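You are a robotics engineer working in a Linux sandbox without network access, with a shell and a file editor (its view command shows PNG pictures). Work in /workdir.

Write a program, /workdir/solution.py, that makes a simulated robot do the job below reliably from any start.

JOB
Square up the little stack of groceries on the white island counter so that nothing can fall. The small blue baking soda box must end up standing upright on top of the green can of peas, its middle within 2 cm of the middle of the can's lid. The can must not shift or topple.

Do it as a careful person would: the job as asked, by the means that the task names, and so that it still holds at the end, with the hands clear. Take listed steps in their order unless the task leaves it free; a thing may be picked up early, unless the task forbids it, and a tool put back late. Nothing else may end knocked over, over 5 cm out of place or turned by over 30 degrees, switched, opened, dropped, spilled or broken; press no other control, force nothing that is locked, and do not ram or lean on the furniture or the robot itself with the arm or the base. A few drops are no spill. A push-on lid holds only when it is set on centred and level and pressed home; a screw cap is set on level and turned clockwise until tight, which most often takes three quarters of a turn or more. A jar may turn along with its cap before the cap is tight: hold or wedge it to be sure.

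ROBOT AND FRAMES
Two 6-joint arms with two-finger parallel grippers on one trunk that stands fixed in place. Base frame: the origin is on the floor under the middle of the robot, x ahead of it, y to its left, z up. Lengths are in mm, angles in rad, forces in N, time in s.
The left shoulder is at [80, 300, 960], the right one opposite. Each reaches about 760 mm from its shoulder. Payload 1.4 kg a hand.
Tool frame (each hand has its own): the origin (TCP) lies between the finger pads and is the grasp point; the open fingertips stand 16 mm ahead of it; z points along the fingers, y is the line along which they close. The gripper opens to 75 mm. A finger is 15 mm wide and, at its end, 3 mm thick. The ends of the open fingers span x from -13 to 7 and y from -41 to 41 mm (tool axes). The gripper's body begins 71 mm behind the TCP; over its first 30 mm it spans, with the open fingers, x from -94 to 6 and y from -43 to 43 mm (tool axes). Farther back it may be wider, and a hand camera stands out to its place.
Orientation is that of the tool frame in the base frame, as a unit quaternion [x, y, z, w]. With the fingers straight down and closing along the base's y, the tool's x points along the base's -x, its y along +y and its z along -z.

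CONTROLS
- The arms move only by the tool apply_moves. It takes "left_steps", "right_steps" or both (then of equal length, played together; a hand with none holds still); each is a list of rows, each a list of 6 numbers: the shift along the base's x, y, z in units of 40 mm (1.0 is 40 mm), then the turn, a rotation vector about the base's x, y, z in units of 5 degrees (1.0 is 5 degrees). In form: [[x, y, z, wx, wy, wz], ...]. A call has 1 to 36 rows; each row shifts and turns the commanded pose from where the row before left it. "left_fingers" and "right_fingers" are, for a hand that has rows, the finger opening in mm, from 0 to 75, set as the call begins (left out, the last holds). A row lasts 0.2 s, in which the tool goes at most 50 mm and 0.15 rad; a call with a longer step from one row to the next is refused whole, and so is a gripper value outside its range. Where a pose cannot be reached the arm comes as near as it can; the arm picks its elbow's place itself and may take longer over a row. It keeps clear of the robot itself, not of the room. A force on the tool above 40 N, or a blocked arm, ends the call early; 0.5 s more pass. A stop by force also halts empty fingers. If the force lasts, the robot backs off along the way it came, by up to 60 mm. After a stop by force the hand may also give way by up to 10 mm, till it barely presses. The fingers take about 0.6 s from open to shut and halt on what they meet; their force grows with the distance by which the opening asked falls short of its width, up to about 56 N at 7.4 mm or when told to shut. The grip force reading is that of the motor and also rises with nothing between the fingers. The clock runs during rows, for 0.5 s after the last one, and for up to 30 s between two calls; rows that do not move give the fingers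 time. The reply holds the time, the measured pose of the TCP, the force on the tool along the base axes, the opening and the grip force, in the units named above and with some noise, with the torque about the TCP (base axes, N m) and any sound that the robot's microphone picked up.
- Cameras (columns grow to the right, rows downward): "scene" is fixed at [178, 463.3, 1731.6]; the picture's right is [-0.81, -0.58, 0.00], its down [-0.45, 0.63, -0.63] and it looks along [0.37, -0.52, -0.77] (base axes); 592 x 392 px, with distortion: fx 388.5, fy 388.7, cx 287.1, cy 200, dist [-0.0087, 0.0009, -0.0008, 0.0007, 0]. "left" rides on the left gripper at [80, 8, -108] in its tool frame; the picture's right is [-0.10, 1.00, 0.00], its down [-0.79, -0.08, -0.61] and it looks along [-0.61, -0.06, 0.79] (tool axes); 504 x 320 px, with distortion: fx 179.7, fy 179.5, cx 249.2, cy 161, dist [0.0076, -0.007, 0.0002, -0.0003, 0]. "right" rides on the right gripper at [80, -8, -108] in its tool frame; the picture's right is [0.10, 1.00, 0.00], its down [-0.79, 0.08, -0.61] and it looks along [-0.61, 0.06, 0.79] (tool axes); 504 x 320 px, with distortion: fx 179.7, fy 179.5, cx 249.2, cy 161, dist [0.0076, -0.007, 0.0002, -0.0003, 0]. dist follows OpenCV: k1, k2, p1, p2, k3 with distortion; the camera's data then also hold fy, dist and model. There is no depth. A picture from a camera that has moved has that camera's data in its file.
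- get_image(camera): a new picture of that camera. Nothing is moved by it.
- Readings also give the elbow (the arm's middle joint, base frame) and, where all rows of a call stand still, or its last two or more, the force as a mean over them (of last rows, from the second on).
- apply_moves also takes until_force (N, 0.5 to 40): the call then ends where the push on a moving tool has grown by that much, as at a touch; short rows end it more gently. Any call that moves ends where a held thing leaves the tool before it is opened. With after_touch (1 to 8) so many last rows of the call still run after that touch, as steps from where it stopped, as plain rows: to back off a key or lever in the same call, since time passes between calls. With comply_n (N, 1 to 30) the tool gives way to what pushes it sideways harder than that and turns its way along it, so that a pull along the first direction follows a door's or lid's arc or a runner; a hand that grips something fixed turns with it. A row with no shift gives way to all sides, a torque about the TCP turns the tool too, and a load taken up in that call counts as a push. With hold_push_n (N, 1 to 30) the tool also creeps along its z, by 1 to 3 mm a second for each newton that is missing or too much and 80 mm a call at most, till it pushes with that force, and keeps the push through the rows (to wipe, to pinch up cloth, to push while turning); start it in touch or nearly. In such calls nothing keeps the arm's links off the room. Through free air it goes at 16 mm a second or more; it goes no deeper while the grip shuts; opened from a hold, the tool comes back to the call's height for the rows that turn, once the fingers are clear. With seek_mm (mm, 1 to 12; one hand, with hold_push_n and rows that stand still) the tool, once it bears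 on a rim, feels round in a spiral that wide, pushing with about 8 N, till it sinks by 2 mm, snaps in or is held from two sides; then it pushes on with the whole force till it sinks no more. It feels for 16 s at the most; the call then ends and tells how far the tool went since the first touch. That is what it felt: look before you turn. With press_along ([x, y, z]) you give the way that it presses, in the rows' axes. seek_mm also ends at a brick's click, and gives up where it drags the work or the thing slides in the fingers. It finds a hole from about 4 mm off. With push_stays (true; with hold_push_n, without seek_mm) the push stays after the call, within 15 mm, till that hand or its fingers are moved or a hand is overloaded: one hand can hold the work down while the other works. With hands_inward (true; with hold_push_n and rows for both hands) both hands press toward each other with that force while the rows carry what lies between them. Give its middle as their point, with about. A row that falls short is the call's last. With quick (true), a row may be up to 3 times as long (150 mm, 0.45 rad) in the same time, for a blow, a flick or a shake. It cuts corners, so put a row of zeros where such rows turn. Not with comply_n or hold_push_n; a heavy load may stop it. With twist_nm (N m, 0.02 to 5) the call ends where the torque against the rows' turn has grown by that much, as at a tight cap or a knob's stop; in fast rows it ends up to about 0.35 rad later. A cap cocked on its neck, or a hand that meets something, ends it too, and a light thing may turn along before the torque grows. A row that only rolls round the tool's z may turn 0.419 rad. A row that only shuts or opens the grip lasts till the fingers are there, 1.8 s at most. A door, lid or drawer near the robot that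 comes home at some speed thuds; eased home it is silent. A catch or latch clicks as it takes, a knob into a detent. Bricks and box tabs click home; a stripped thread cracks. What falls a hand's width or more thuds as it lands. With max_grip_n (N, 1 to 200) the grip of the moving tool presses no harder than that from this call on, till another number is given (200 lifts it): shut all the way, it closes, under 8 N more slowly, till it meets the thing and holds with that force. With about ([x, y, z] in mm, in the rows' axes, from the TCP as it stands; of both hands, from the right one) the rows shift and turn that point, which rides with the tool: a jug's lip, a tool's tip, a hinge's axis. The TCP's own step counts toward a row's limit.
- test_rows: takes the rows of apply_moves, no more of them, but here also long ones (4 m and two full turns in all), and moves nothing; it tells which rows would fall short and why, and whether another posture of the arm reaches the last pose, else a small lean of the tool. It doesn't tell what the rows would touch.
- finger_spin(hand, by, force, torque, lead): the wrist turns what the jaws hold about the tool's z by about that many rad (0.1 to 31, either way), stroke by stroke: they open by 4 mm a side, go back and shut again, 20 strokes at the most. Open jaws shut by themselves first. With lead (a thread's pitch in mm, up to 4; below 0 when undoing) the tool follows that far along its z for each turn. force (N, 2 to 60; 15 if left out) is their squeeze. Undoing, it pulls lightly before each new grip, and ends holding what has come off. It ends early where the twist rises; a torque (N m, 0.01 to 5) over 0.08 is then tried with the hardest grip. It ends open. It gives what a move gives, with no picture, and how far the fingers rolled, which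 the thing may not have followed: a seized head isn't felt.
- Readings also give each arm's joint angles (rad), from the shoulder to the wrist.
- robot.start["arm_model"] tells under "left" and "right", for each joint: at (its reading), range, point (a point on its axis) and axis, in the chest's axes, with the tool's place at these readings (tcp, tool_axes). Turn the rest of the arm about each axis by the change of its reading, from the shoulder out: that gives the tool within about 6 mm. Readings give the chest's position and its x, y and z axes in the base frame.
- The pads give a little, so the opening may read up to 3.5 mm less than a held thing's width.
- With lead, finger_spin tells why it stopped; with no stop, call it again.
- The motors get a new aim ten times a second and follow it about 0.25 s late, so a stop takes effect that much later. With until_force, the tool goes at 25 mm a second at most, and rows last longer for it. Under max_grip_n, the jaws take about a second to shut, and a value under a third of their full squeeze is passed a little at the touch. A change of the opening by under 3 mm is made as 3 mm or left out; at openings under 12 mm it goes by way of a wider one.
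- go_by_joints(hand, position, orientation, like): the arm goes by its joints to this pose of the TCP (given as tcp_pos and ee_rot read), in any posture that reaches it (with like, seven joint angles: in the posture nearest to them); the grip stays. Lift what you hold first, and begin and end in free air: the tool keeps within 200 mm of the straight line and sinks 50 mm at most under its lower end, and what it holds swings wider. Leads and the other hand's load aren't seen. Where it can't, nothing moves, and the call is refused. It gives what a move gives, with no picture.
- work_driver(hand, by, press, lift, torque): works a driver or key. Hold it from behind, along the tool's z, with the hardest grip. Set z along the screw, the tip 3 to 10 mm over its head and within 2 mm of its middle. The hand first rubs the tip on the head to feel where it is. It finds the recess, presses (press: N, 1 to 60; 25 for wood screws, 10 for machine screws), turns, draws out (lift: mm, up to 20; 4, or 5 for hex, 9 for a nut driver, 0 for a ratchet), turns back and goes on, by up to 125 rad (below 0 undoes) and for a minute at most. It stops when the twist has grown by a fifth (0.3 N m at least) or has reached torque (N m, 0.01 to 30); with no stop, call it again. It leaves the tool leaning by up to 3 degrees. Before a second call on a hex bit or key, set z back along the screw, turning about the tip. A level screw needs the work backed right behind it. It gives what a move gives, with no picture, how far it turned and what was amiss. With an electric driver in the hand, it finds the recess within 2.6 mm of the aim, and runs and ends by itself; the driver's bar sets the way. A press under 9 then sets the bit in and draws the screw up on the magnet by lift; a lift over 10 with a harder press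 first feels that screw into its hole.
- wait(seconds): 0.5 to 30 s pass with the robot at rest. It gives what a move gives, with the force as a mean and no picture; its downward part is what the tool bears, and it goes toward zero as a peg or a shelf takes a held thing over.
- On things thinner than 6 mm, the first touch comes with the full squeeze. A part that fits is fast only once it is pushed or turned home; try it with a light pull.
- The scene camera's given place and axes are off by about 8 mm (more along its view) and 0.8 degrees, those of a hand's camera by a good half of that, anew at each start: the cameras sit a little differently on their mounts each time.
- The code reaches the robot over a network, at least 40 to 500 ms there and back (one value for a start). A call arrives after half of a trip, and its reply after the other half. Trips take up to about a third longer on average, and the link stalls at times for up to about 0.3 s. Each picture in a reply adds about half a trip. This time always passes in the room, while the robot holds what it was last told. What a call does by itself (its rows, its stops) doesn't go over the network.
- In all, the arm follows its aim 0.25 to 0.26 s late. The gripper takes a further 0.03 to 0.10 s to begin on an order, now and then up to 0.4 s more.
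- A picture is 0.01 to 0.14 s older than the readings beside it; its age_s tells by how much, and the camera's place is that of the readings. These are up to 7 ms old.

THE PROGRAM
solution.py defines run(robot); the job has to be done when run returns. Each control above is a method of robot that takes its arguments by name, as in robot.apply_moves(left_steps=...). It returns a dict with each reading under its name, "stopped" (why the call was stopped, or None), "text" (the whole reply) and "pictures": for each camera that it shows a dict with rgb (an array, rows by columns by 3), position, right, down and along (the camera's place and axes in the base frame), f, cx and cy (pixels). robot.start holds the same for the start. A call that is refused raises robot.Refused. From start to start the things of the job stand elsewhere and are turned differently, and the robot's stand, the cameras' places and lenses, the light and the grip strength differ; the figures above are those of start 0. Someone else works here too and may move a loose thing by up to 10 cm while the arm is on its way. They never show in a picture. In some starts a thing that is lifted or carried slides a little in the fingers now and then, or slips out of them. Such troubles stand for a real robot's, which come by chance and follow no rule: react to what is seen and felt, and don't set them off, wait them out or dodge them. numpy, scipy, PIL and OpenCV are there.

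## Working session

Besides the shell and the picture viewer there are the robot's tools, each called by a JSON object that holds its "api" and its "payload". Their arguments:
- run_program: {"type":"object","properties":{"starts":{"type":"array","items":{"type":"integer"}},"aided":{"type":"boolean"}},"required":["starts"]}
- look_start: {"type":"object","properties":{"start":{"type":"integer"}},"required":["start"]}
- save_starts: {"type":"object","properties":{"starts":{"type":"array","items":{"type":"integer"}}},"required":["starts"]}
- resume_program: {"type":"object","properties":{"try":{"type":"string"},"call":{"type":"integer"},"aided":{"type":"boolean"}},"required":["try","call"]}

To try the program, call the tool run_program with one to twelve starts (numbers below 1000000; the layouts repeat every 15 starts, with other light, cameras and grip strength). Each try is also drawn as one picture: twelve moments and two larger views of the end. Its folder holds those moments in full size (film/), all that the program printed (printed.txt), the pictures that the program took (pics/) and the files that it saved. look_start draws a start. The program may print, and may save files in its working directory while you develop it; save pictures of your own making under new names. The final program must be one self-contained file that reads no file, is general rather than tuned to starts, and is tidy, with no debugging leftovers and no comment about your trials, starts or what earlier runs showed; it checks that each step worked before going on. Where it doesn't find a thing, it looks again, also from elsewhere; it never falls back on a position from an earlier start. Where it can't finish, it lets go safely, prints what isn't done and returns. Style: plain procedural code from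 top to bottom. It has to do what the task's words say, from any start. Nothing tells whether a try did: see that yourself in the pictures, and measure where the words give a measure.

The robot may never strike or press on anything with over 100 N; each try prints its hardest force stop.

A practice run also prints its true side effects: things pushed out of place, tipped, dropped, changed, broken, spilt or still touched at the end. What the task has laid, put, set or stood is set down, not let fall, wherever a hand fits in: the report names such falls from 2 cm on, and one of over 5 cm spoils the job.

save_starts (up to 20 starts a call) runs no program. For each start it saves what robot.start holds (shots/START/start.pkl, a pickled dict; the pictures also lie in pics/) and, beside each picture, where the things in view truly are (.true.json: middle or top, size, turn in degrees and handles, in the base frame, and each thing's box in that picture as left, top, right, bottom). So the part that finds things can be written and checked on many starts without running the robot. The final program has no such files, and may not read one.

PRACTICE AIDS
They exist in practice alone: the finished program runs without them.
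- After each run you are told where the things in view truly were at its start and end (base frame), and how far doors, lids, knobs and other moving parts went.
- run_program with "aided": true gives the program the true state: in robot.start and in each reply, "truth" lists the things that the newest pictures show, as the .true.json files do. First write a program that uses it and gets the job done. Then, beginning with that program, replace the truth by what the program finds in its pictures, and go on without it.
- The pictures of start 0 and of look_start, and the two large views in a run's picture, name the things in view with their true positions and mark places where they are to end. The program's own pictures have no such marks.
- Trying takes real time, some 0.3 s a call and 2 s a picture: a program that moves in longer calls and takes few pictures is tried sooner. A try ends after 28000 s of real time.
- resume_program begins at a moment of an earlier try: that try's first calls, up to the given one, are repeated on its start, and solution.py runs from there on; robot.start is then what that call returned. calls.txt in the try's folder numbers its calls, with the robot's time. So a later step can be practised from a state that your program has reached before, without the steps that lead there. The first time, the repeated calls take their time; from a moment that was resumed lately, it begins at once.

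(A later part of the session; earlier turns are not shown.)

{"api": "run_program", "payload": {"starts": [307,308,309,310,311,312,313,314,315,316,317,318]}}

```text
start 307: the program ran to its end; ended at 50 s after 29 calls; force stops 0; side effects: none; picture: runs/019_start307/film.png
truly, at the start (base frame, mm): food box middle [700.0, 82.0, 1078.0], turned 31.0 degrees; food can middle [685.0, 98.0, 965.0], turned -59.0 degrees; odds drawer middle [708.0, -446.0, 765.0], slid to 0.0 (shut 0.0, open 316.0); cookie mold drawer middle [708.0, 531.0, 765.0], slid to 0.0 (shut 0.0, open 316.0); napkin drawer middle [707.0, 40.0, 765.0], slid to 0.0 (shut 0.0, open 316.0)
truly, at the end (base frame, mm): food box middle [684.0, 98.0, 1078.0], turned 30.0 degrees; food can middle [685.0, 98.0, 965.0], turned -59.0 degrees; odds drawer middle [708.0, -446.0, 765.0], slid to 0.0 (shut 0.0, open 316.0); cookie mold drawer middle [708.0, 531.0, 765.0], slid to 0.0 (shut 0.0, open 316.0); napkin drawer middle [707.0, 40.0, 765.0], slid to 0.0 (shut 0.0, open 316.0)
truly, parts that move: odds drawer slides from 0 (shut) to 316 (open) mm: 0 at the start, 0 to 0 on the way, 0 at the end; cookie mold drawer slides from 0 (shut) to 316 (open) mm: 0 at the start, 0 to 0 on the way, 0 at the end; napkin drawer slides from 0 (shut) to 316 (open) mm: 0 at the start, 0 to 0 on the way, 0 at the end; waffle iron switch turns from 0 (shut) to 44 (open) degrees: -0 at the start, -0 to -0 on the way, -0 at the end; waffle iron lid turns from 0 (shut) to 102 (open) degrees: -0 at the start, -0 to -0 on the way, -0 at the end; nutcracker lever turns from 0 (shut) to 55 (open) degrees: -0 at the start, -0 to -0 on the way, -0 at the end
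Done: the box stands on the can, 2 mm from the middle of its lid.

start 308: the program ran to its end; ended at 48 s after 27 calls; force stops 0; side effects: none; picture: runs/019_start308/film.png
truly, at the start (base frame, mm): food box middle [710.0, -45.0, 1078.0], turned -43.0 degrees; food can middle [721.0, -26.0, 965.0], turned -133.0 degrees; cookie mold drawer middle [758.0, 481.0, 765.0], slid to 0.0 (shut 0.0, open 316.0); odds drawer middle [758.0, -496.0, 765.0], slid to 0.0 (shut 0.0, open 316.0)
truly, at the end (base frame, mm): food box middle [720.0, -31.0, 1078.0], turned -43.0 degrees; food can middle [721.0, -26.0, 965.0], turned -133.0 degrees; cookie mold drawer middle [758.0, 481.0, 765.0], slid to 0.0 (shut 0.0, open 316.0); odds drawer middle [758.0, -496.0, 765.0], slid to 0.0 (shut 0.0, open 316.0)
truly, parts that move: cookie mold drawer slides from 0 (shut) to 316 (open) mm: 0 at the start, 0 to 0 on the way, 0 at the end; odds drawer slides from 0 (shut) to 316 (open) mm: 0 at the start, 0 to 0 on the way, 0 at the end; napkin drawer slides from 0 (shut) to 316 (open) mm: 0 at the start, 0 to 0 on the way, 0 at the end; waffle iron switch turns from 0 (shut) to 44 (open) degrees: -0 at the start, -0 to -0 on the way, -0 at the end; nutcracker lever turns from 0 (shut) to 55 (open) degrees: -0 at the start, -0 to -0 on the way, -0 at the end; waffle iron lid turns from 0 (shut) to 102 (open) degrees: -0 at the start, -0 to -0 on the way, -0 at the end
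Done: the box stands on the can, 6 mm from the middle of its lid.

start 309: the program ran to its end; ended at 47 s after 28 calls; force stops 0; side effects: none; picture: runs/019_start309/film.png
truly, at the start (base frame, mm): food box middle [690.0, -56.0, 1078.0], turned 147.0 degrees; food can middle [683.0, -77.0, 965.0], turned 57.0 degrees; odds drawer middle [708.0, -446.0, 765.0], slid to 0.0 (shut 0.0, open 316.0); cookie mold drawer middle [708.0, 531.0, 765.0], slid to 0.0 (shut 0.0, open 316.0); napkin drawer middle [707.0, 40.0, 765.0], slid to 0.0 (shut 0.0, open 316.0)
truly, at the end (base frame, mm): food box middle [682.0, -76.0, 1078.0], turned 147.0 degrees; food can middle [683.0, -77.0, 965.0], turned 57.0 degrees; odds drawer middle [708.0, -446.0, 765.0], slid to 0.0 (shut 0.0, open 316.0); cookie mold drawer middle [708.0, 531.0, 765.0], slid to 0.0 (shut 0.0, open 316.0); napkin drawer middle [707.0, 40.0, 765.0], slid to 0.0 (shut 0.0, open 316.0)
truly, parts that move: odds drawer slides from 0 (shut) to 316 (open) mm: 0 at the start, 0 to 0 on the way, 0 at the end; cookie mold drawer slides from 0 (shut) to 316 (open) mm: 0 at the start, 0 to 0 on the way, 0 at the end; napkin drawer slides from 0 (shut) to 316 (open) mm: 0 at the start, 0 to 0 on the way, 0 at the end; waffle iron switch turns from 0 (shut) to 44 (open) degrees: -0 at the start, -0 to -0 on the way, -0 at the end; nutcracker lever turns from 0 (shut) to 55 (open) degrees: -0 at the start, -0 to -0 on the way, -0 at the end; waffle iron lid turns from 0 (shut) to 102 (open) degrees: -0 at the start, -0 to -0 on the way, -0 at the end
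Done: the box stands on the can, 2 mm from the middle of its lid.

start 310: the program ran to its end; ended at 42 s after 28 calls; force stops 0; side effects: none; picture: runs/019_start310/film.png
truly, at the start (base frame, mm): food box middle [680.0, -47.0, 1078.0], turned -72.0 degrees; food can middle [699.0, -36.0, 965.0], turned -162.0 degrees; cookie mold drawer middle [708.0, 481.0, 765.0], slid to 0.0 (shut 0.0, open 316.0); odds drawer middle [708.0, -496.0, 765.0], slid to 0.0 (shut 0.0, open 316.0); napkin drawer middle [707.0, -10.0, 765.0], slid to 0.0 (shut 0.0, open 316.0)
truly, at the end (base frame, mm): food box middle [699.0, -35.0, 1078.0], turned -71.0 degrees; food can middle [699.0, -36.0, 965.0], turned -162.0 degrees; cookie mold drawer middle [708.0, 481.0, 765.0], slid to 0.0 (shut 0.0, open 316.0); odds drawer middle [708.0, -496.0, 765.0], slid to 0.0 (shut 0.0, open 316.0); napkin drawer middle [707.0, -10.0, 765.0], slid to 0.0 (shut 0.0, open 316.0)
truly, parts that move: cookie mold drawer slides from 0 (shut) to 316 (open) mm: 0 at the start, 0 to 0 on the way, 0 at the end; odds drawer slides from 0 (shut) to 316 (open) mm: 0 at the start, 0 to 0 on the way, 0 at the end; napkin drawer slides from 0 (shut) to 316 (open) mm: 0 at the start, 0 to 0 on the way, 0 at the end; nutcracker lever turns from 0 (shut) to 55 (open) degrees: -0 at the start, -0 to -0 on the way, -0 at the end; waffle iron switch turns from 0 (shut) to 44 (open) degrees: -0 at the start, -0 to -0 on the way, -0 at the end; waffle iron lid turns from 0 (shut) to 102 (open) degrees: -0 at the start, -0 to -0 on the way, -0 at the end
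Done: the box stands on the can, 1 mm from the middle of its lid.

start 311: the program ran to its end; ended at 49 s after 31 calls; force stops 0; side effects: none; picture: runs/019_start311/film.png
truly, at the start (base frame, mm): food box middle [734.0, 1.0, 1078.0], turned 103.0 degrees; food can middle [714.0, -9.0, 965.0], turned 13.0 degrees; odds drawer middle [758.0, -396.0, 765.0], slid to 0.0 (shut 0.0, open 316.0); napkin drawer middle [757.0, 90.0, 765.0], slid to 0.0 (shut 0.0, open 316.0)
truly, at the end (base frame, mm): food box middle [714.0, -4.0, 1078.0], turned 126.0 degrees; food can middle [714.0, -9.0, 965.0], turned 13.0 degrees; odds drawer middle [758.0, -396.0, 765.0], slid to 0.0 (shut 0.0, open 316.0); napkin drawer middle [757.0, 90.0, 765.0], slid to 0.0 (shut 0.0, open 316.0)
truly, parts that move: odds drawer slides from 0 (shut) to 316 (open) mm: 0 at the start, 0 to 0 on the way, 0 at the end; napkin drawer slides from 0 (shut) to 316 (open) mm: 0 at the start, 0 to 0 on the way, 0 at the end; nutcracker lever turns from 0 (shut) to 55 (open) degrees: -0 at the start, -0 to -0 on the way, -0 at the end; waffle iron switch turns from 0 (shut) to 44 (open) degrees: -0 at the start, -0 to -0 on the way, -0 at the end; waffle iron lid turns from 0 (shut) to 102 (open) degrees: -0 at the start, -0 to -0 on the way, -0 at the end
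Done: the box stands on the can, 4 mm from the middle of its lid.

start 312: the program ran to its end; ended at 44 s after 28 calls; force stops 0; side effects: none; picture: runs/019_start312/film.png
truly, at the start (base frame, mm): food box middle [656.0, 31.0, 1078.0], turned -40.0 degrees; food can middle [666.0, 51.0, 965.0], turned -130.0 degrees; odds drawer middle [708.0, -446.0, 765.0], slid to 0.0 (shut 0.0, open 316.0); cookie mold drawer middle [708.0, 531.0, 765.0], slid to 0.0 (shut 0.0, open 316.0); napkin drawer middle [707.0, 40.0, 765.0], slid to 0.0 (shut 0.0, open 316.0)
truly, at the end (base frame, mm): food box middle [664.0, 48.0, 1078.0], turned -41.0 degrees; food can middle [666.0, 51.0, 965.0], turned -130.0 degrees; odds drawer middle [708.0, -446.0, 765.0], slid to 0.0 (shut 0.0, open 316.0); napkin drawer middle [707.0, 40.0, 765.0], slid to 0.0 (shut 0.0, open 316.0)
truly, parts that move: odds drawer slides from 0 (shut) to 316 (open) mm: 0 at the start, 0 to 0 on the way, 0 at the end; cookie mold drawer slides from 0 (shut) to 316 (open) mm: 0 at the start, 0 to 0 on the way, 0 at the end; napkin drawer slides from 0 (shut) to 316 (open) mm: 0 at the start, 0 to 0 on the way, 0 at the end; waffle iron switch turns from 0 (shut) to 44 (open) degrees: -0 at the start, -0 to -0 on the way, -0 at the end; nutcracker lever turns from 0 (shut) to 55 (open) degrees: -0 at the start, -0 to -0 on the way, -0 at the end; waffle iron lid turns from 0 (shut) to 102 (open) degrees: -0 at the start, -0 to -0 on the way, -0 at the end
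Done: the box stands on the can, 6 mm from the middle of its lid.

start 313: the program ran to its end; ended at 46 s after 28 calls; force stops 0; side effects: none; picture: runs/019_start313/film.png
truly, at the start (base frame, mm): food box middle [651.0, -60.0, 1078.0], turned -82.0 degrees; food can middle [671.0, -52.0, 965.0], turned -172.0 degrees; odds drawer middle [708.0, -396.0, 765.0], slid to 0.0 (shut 0.0, open 316.0); napkin drawer middle [707.0, 90.0, 765.0], slid to 0.0 (shut 0.0, open 316.0); cookie mold drawer middle [708.0, 581.0, 765.0], slid to 0.0 (shut 0.0, open 316.0)
truly, at the end (base frame, mm): food box middle [671.0, -52.0, 1078.0], turned -75.0 degrees; food can middle [671.0, -52.0, 965.0], turned -172.0 degrees; odds drawer middle [708.0, -396.0, 765.0], slid to 0.0 (shut 0.0, open 316.0); napkin drawer middle [707.0, 90.0, 765.0], slid to 0.0 (shut 0.0, open 316.0); cookie mold drawer middle [708.0, 581.0, 765.0], slid to 0.0 (shut 0.0, open 316.0)
truly, parts that move: odds drawer slides from 0 (shut) to 316 (open) mm: 0 at the start, 0 to 0 on the way, 0 at the end; napkin drawer slides from 0 (shut) to 316 (open) mm: 0 at the start, 0 to 0 on the way, 0 at the end; cookie mold drawer slides from 0 (shut) to 316 (open) mm: 0 at the start, 0 to 0 on the way, 0 at the end; waffle iron switch turns from 0 (shut) to 44 (open) degrees: -0 at the start, -0 to -0 on the way, -0 at the end; nutcracker lever turns from 0 (shut) to 55 (open) degrees: -0 at the start, -0 to -0 on the way, -0 at the end; waffle iron lid turns from 0 (shut) to 102 (open) degrees: -0 at the start, -0 to -0 on the way, -0 at the end
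Done: the box stands on the can, 4 mm from the middle of its lid.

start 314: the program ran to its end; ended at 45 s after 29 calls; force stops 0; side effects: none; picture: runs/019_start314/film.png
truly, at the start (base frame, mm): food box middle [688.0, -2.0, 1078.0], turned 46.0 degrees; food can middle [669.0, 9.0, 965.0], turned -44.0 degrees; odds drawer middle [708.0, -446.0, 765.0], slid to 0.0 (shut 0.0, open 316.0); cookie mold drawer middle [708.0, 531.0, 765.0], slid to 0.0 (shut 0.0, open 316.0); napkin drawer middle [707.0, 40.0, 765.0], slid to 0.0 (shut 0.0, open 316.0)
truly, at the end (base frame, mm): food box middle [672.0, 9.0, 1078.0], turned 45.0 degrees; food can middle [669.0, 9.0, 965.0], turned -44.0 degrees; odds drawer middle [708.0, -446.0, 765.0], slid to 0.0 (shut 0.0, open 316.0); cookie mold drawer middle [708.0, 531.0, 765.0], slid to 0.0 (shut 0.0, open 316.0); napkin drawer middle [707.0, 40.0, 765.0], slid to 0.0 (shut 0.0, open 316.0)
truly, parts that move: odds drawer slides from 0 (shut) to 316 (open) mm: 0 at the start, 0 to 0 on the way, 0 at the end; cookie mold drawer slides from 0 (shut) to 316 (open) mm: 0 at the start, 0 to 0 on the way, 0 at the end; napkin drawer slides from 0 (shut) to 316 (open) mm: 0 at the start, 0 to 0 on the way, 0 at the end; waffle iron lid turns from 0 (shut) to 102 (open) degrees: -0 at the start, -0 to -0 on the way, -0 at the end; nutcracker lever turns from 0 (shut) to 55 (open) degrees: -0 at the start, -0 to -0 on the way, -0 at the end
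Done: the box stands on the can, 1 mm from the middle of its lid.

start 315: the program ran to its end; ended at 49 s after 30 calls; force stops 0; side effects: none; picture: runs/019_start315/film.png
truly, at the start (base frame, mm): food box middle [700.0, -5.0, 1078.0], turned -32.0 degrees; food can middle [707.0, 16.0, 965.0], turned -122.0 degrees; odds drawer middle [708.0, -446.0, 765.0], slid to 0.0 (shut 0.0, open 316.0); cookie mold drawer middle [708.0, 531.0, 765.0], slid to 0.0 (shut 0.0, open 316.0); napkin drawer middle [707.0, 40.0, 765.0], slid to 0.0 (shut 0.0, open 316.0)
truly, at the end (base frame, mm): food box middle [707.0, 14.0, 1078.0], turned -33.0 degrees; food can middle [707.0, 16.0, 965.0], turned -122.0 degrees; odds drawer middle [708.0, -446.0, 765.0], slid to 0.0 (shut 0.0, open 316.0); cookie mold drawer middle [708.0, 531.0, 765.0], slid to 0.0 (shut 0.0, open 316.0); napkin drawer middle [707.0, 40.0, 765.0], slid to 0.0 (shut 0.0, open 316.0)
truly, parts that move: odds drawer slides from 0 (shut) to 316 (open) mm: 0 at the start, 0 to 0 on the way, 0 at the end; cookie mold drawer slides from 0 (shut) to 316 (open) mm: 0 at the start, 0 to 0 on the way, 0 at the end; napkin drawer slides from 0 (shut) to 316 (open) mm: 0 at the start, 0 to 0 on the way, 0 at the end; waffle iron switch turns from 0 (shut) to 44 (open) degrees: -0 at the start, -0 to -0 on the way, -0 at the end; nutcracker lever turns from 0 (shut) to 55 (open) degrees: -0 at the start, -0 to -0 on the way, -0 at the end; waffle iron lid turns from 0 (shut) to 102 (open) degrees: -0 at the start, -0 to -0 on the way, -0 at the end
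Done: the box stands on the can, 4 mm from the middle of its lid.

start 316: the program ran to its end; ended at 40 s after 29 calls; force stops 0; side effects: none; picture: runs/019_start316/film.png
truly, at the start (base frame, mm): food box middle [662.0, -120.0, 1078.0], turned 111.0 degrees; food can middle [644.0, -132.0, 965.0], turned 21.0 degrees; odds drawer middle [708.0, -446.0, 765.0], slid to 0.0 (shut 0.0, open 316.0); cookie mold drawer middle [708.0, 531.0, 765.0], slid to 0.0 (shut 0.0, open 316.0); napkin drawer middle [707.0, 40.0, 765.0], slid to 0.0 (shut 0.0, open 316.0)
truly, at the end (base frame, mm): food box middle [644.0, -130.0, 1078.0], turned 112.0 degrees; food can middle [644.0, -132.0, 965.0], turned 21.0 degrees; odds drawer middle [708.0, -446.0, 765.0], slid to 0.0 (shut 0.0, open 316.0); cookie mold drawer middle [708.0, 531.0, 765.0], slid to 0.0 (shut 0.0, open 316.0); napkin drawer middle [707.0, 40.0, 765.0], slid to 0.0 (shut 0.0, open 316.0)
truly, parts that move: odds drawer slides from 0 (shut) to 316 (open) mm: 0 at the start, 0 to 0 on the way, 0 at the end; cookie mold drawer slides from 0 (shut) to 316 (open) mm: 0 at the start, 0 to 0 on the way, 0 at the end; napkin drawer slides from 0 (shut) to 316 (open) mm: 0 at the start, 0 to 0 on the way, 0 at the end; waffle iron switch turns from 0 (shut) to 44 (open) degrees: -0 at the start, -0 to -0 on the way, -0 at the end; nutcracker lever turns from 0 (shut) to 55 (open) degrees: -0 at the start, -0 to -0 on the way, -0 at the end; waffle iron lid turns from 0 (shut) to 102 (open) degrees: -0 at the start, -0 to -0 on the way, -0 at the end
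Done: the box stands on the can, 1 mm from the middle of its lid.

start 317: the program ran to its end; ended at 44 s after 30 calls; force stops 0; side effects: none; picture: runs/019_start317/film.png
truly, at the start (base frame, mm): food box middle [646.0, 3.0, 1078.0], turned 114.0 degrees; food can middle [629.0, -10.0, 965.0], turned 24.0 degrees; odds drawer middle [708.0, -396.0, 765.0], slid to 0.0 (shut 0.0, open 316.0); napkin drawer middle [707.0, 90.0, 765.0], slid to 0.0 (shut 0.0, open 316.0); cookie mold drawer middle [708.0, 581.0, 765.0], slid to 0.0 (shut 0.0, open 316.0)
truly, at the end (base frame, mm): food box middle [627.0, -11.0, 1078.0], turned 114.0 degrees; food can middle [629.0, -10.0, 965.0], turned 24.0 degrees; odds drawer middle [708.0, -396.0, 765.0], slid to 0.0 (shut 0.0, open 316.0); napkin drawer middle [707.0, 90.0, 765.0], slid to 0.0 (shut 0.0, open 316.0); cookie mold drawer middle [708.0, 581.0, 765.0], slid to 0.0 (shut 0.0, open 316.0)
truly, parts that move: odds drawer slides from 0 (shut) to 316 (open) mm: 0 at the start, 0 to 0 on the way, 0 at the end; napkin drawer slides from 0 (shut) to 316 (open) mm: 0 at the start, 0 to 0 on the way, 0 at the end; cookie mold drawer slides from 0 (shut) to 316 (open) mm: 0 at the start, 0 to 0 on the way, 0 at the end; waffle iron switch turns from 0 (shut) to 44 (open) degrees: -0 at the start, -0 to -0 on the way, -0 at the end; nutcracker lever turns from 0 (shut) to 55 (open) degrees: -0 at the start, -0 to -0 on the way, -0 at the end; waffle iron lid turns from 0 (shut) to 102 (open) degrees: -0 at the start, -0 to -0 on the way, -0 at the end
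Done: the box stands on the can, 3 mm from the middle of its lid.

start 318: the program ran to its end; ended at 56 s after 31 calls; force stops 0; side effects: none; picture: runs/019_start318/film.png
truly, at the start (base frame, mm): food box middle [677.0, 32.0, 1078.0], turned 30.0 degrees; food can middle [662.0, 48.0, 965.0], turned -60.0 degrees; odds drawer middle [708.0, -396.0, 765.0], slid to 0.0 (shut 0.0, open 316.0); napkin drawer middle [707.0, 90.0, 765.0], slid to 0.0 (shut 0.0, open 316.0); cookie mold drawer middle [708.0, 581.0, 765.0], slid to 0.0 (shut 0.0, open 316.0)
truly, at the end (base frame, mm): food box middle [662.0, 52.0, 1078.0], turned 29.0 degrees; food can middle [662.0, 48.0, 965.0], turned -60.0 degrees; odds drawer middle [708.0, -396.0, 765.0], slid to 0.0 (shut 0.0, open 316.0); napkin drawer middle [707.0, 90.0, 765.0], slid to 0.0 (shut 0.0, open 316.0); cookie mold drawer middle [708.0, 581.0, 765.0], slid to 0.0 (shut 0.0, open 316.0)
truly, parts that move: odds drawer slides from 0 (shut) to 316 (open) mm: 0 at the start, 0 to 0 on the way, 0 at the end; napkin drawer slides from 0 (shut) to 316 (open) mm: 0 at the start, 0 to 0 on the way, 0 at the end; cookie mold drawer slides from 0 (shut) to 316 (open) mm: 0 at the start, 0 to 0 on the way, 0 at the end; waffle iron switch turns from 0 (shut) to 44 (open) degrees: -0 at the start, -0 to -0 on the way, -0 at the end; waffle iron lid turns from 0 (shut) to 102 (open) degrees: -0 at the start, -0 to -0 on the way, -0 at the end; nutcracker lever turns from 0 (shut) to 55 (open) degrees: -0 at the start, -0 to -0 on the way, -0 at the end
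Done: the box stands on the can, 7 mm from the middle of its lid.
```

```bash
cd /workdir; cmp solution.py dev/final_b.py && cmp solution.py runs/019_start318/solution.py && echo same; grep -nE "dbg|note_|pickle|truth|[^_]open\(" solution.py; wc -l solution.py
```

```text
same
772 solution.py
```

{"api": "run_program", "payload": {"starts": [319,320,321]}}

```text
start 319: the program ran to its end; ended at 49 s after 28 calls; force stops 0; side effects: none; picture: runs/020_start319/film.png
truly, at the start (base frame, mm): food box middle [657.0, 17.0, 1078.0], turned -28.0 degrees; food can middle [663.0, 38.0, 965.0], turned -119.0 degrees; cookie mold drawer middle [708.0, 481.0, 765.0], slid to 0.0 (shut 0.0, open 316.0); odds drawer middle [708.0, -496.0, 765.0], slid to 0.0 (shut 0.0, open 316.0); napkin drawer middle [707.0, -10.0, 765.0], slid to 0.0 (shut 0.0, open 316.0)
truly, at the end (base frame, mm): food box middle [664.0, 38.0, 1078.0], turned -29.0 degrees; food can middle [663.0, 38.0, 965.0], turned -119.0 degrees; cookie mold drawer middle [708.0, 481.0, 765.0], slid to 0.0 (shut 0.0, open 316.0); odds drawer middle [708.0, -496.0, 765.0], slid to 0.0 (shut 0.0, open 316.0); napkin drawer middle [707.0, -10.0, 765.0], slid to 0.0 (shut 0.0, open 316.0)
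truly, parts that move: cookie mold drawer slides from 0 (shut) to 316 (open) mm: 0 at the start, 0 to 0 on the way, 0 at the end; odds drawer slides from 0 (shut) to 316 (open) mm: 0 at the start, 0 to 0 on the way, 0 at the end; napkin drawer slides from 0 (shut) to 316 (open) mm: 0 at the start, 0 to 0 on the way, 0 at the end; waffle iron switch turns from 0 (shut) to 44 (open) degrees: -0 at the start, -0 to -0 on the way, -0 at the end; nutcracker lever turns from 0 (shut) to 55 (open) degrees: -0 at the start, -0 to -0 on the way, -0 at the end; waffle iron lid turns from 0 (shut) to 102 (open) degrees: -0 at the start, -0 to -0 on the way, -0 at the end
Done: the box stands on the can, 6 mm from the middle of its lid.

start 320: the program ran to its end; ended at 49 s after 31 calls; force stops 0; side effects: none; picture: runs/020_start320/film.png
truly, at the start (base frame, mm): food box middle [642.0, -59.0, 1078.0], turned 12.0 degrees; food can middle [633.0, -39.0, 965.0], turned -79.0 degrees; odds drawer middle [708.0, -396.0, 765.0], slid to 0.0 (shut 0.0, open 316.0); napkin drawer middle [707.0, 90.0, 765.0], slid to 0.0 (shut 0.0, open 316.0); cookie mold drawer middle [708.0, 581.0, 765.0], slid to 0.0 (shut 0.0, open 316.0)
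truly, at the end (base frame, mm): food box middle [635.0, -39.0, 1078.0], turned 12.0 degrees; food can middle [633.0, -39.0, 965.0], turned -78.0 degrees; odds drawer middle [708.0, -396.0, 765.0], slid to 0.0 (shut 0.0, open 316.0); napkin drawer middle [707.0, 90.0, 765.0], slid to 0.0 (shut 0.0, open 316.0); cookie mold drawer middle [708.0, 581.0, 765.0], slid to 0.0 (shut 0.0, open 316.0)
truly, parts that move: odds drawer slides from 0 (shut) to 316 (open) mm: 0 at the start, 0 to 0 on the way, 0 at the end; napkin drawer slides from 0 (shut) to 316 (open) mm: 0 at the start, 0 to 0 on the way, 0 at the end; cookie mold drawer slides from 0 (shut) to 316 (open) mm: 0 at the start, 0 to 0 on the way, 0 at the end; waffle iron switch turns from 0 (shut) to 44 (open) degrees: -0 at the start, -0 to -0 on the way, -0 at the end; waffle iron lid turns from 0 (shut) to 102 (open) degrees: -0 at the start, -0 to -0 on the way, -0 at the end
Done: the box stands on the can, 5 mm from the middle of its lid.

start 321: the program ran to its end; ended at 51 s after 32 calls; force stops 0; side effects: none; picture: runs/020_start321/film.png
truly, at the start (base frame, mm): food box middle [713.0, 29.0, 1078.0], turned 44.0 degrees; food can middle [695.0, 41.0, 965.0], turned -46.0 degrees; odds drawer middle [708.0, -396.0, 765.0], slid to 0.0 (shut 0.0, open 316.0); napkin drawer middle [707.0, 90.0, 765.0], slid to 0.0 (shut 0.0, open 316.0); cookie mold drawer middle [708.0, 581.0, 765.0], slid to 0.0 (shut 0.0, open 316.0)
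truly, at the end (base frame, mm): food box middle [694.0, 43.0, 1078.0], turned 43.0 degrees; food can middle [695.0, 41.0, 965.0], turned -46.0 degrees; odds drawer middle [708.0, -396.0, 765.0], slid to 0.0 (shut 0.0, open 316.0); napkin drawer middle [707.0, 90.0, 765.0], slid to 0.0 (shut 0.0, open 316.0); cookie mold drawer middle [708.0, 581.0, 765.0], slid to 0.0 (shut 0.0, open 316.0)
truly, parts that move: odds drawer slides from 0 (shut) to 316 (open) mm: 0 at the start, 0 to 0 on the way, 0 at the end; napkin drawer slides from 0 (shut) to 316 (open) mm: 0 at the start, 0 to 0 on the way, 0 at the end; cookie mold drawer slides from 0 (shut) to 316 (open) mm: 0 at the start, 0 to 0 on the way, 0 at the end; waffle iron lid turns from 0 (shut) to 102 (open) degrees: -0 at the start, -0 to -0 on the way, -0 at the end; waffle iron switch turns from 0 (shut) to 44 (open) degrees: -0 at the start, -0 to -0 on the way, -0 at the end; nutcracker lever turns from 0 (shut) to 55 (open) degrees: -0 at the start, -0 to -0 on the way, -0 at the end
Done: the box stands on the can, 4 mm from the middle of its lid.
```

```bash
cd /workdir && cmp solution.py dev/final_b.py && echo identical && wc -l solution.py && python3 -m py_compile solution.py && echo compiles && grep -nE "truth|open\(|pickle|imwrite|\.save\(" solution.py
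```

```text
identical
772 solution.py
compiles
449:def is_open(arm):
493:    if reply["stopped"] or (astray and is_open(arm)):
715:        if is_open(arm) or np.linalg.norm(arm["aim"] - arm["pos"]) < 8:
718:    if not is_open(arm):
721:    if not is_open(arm):
```

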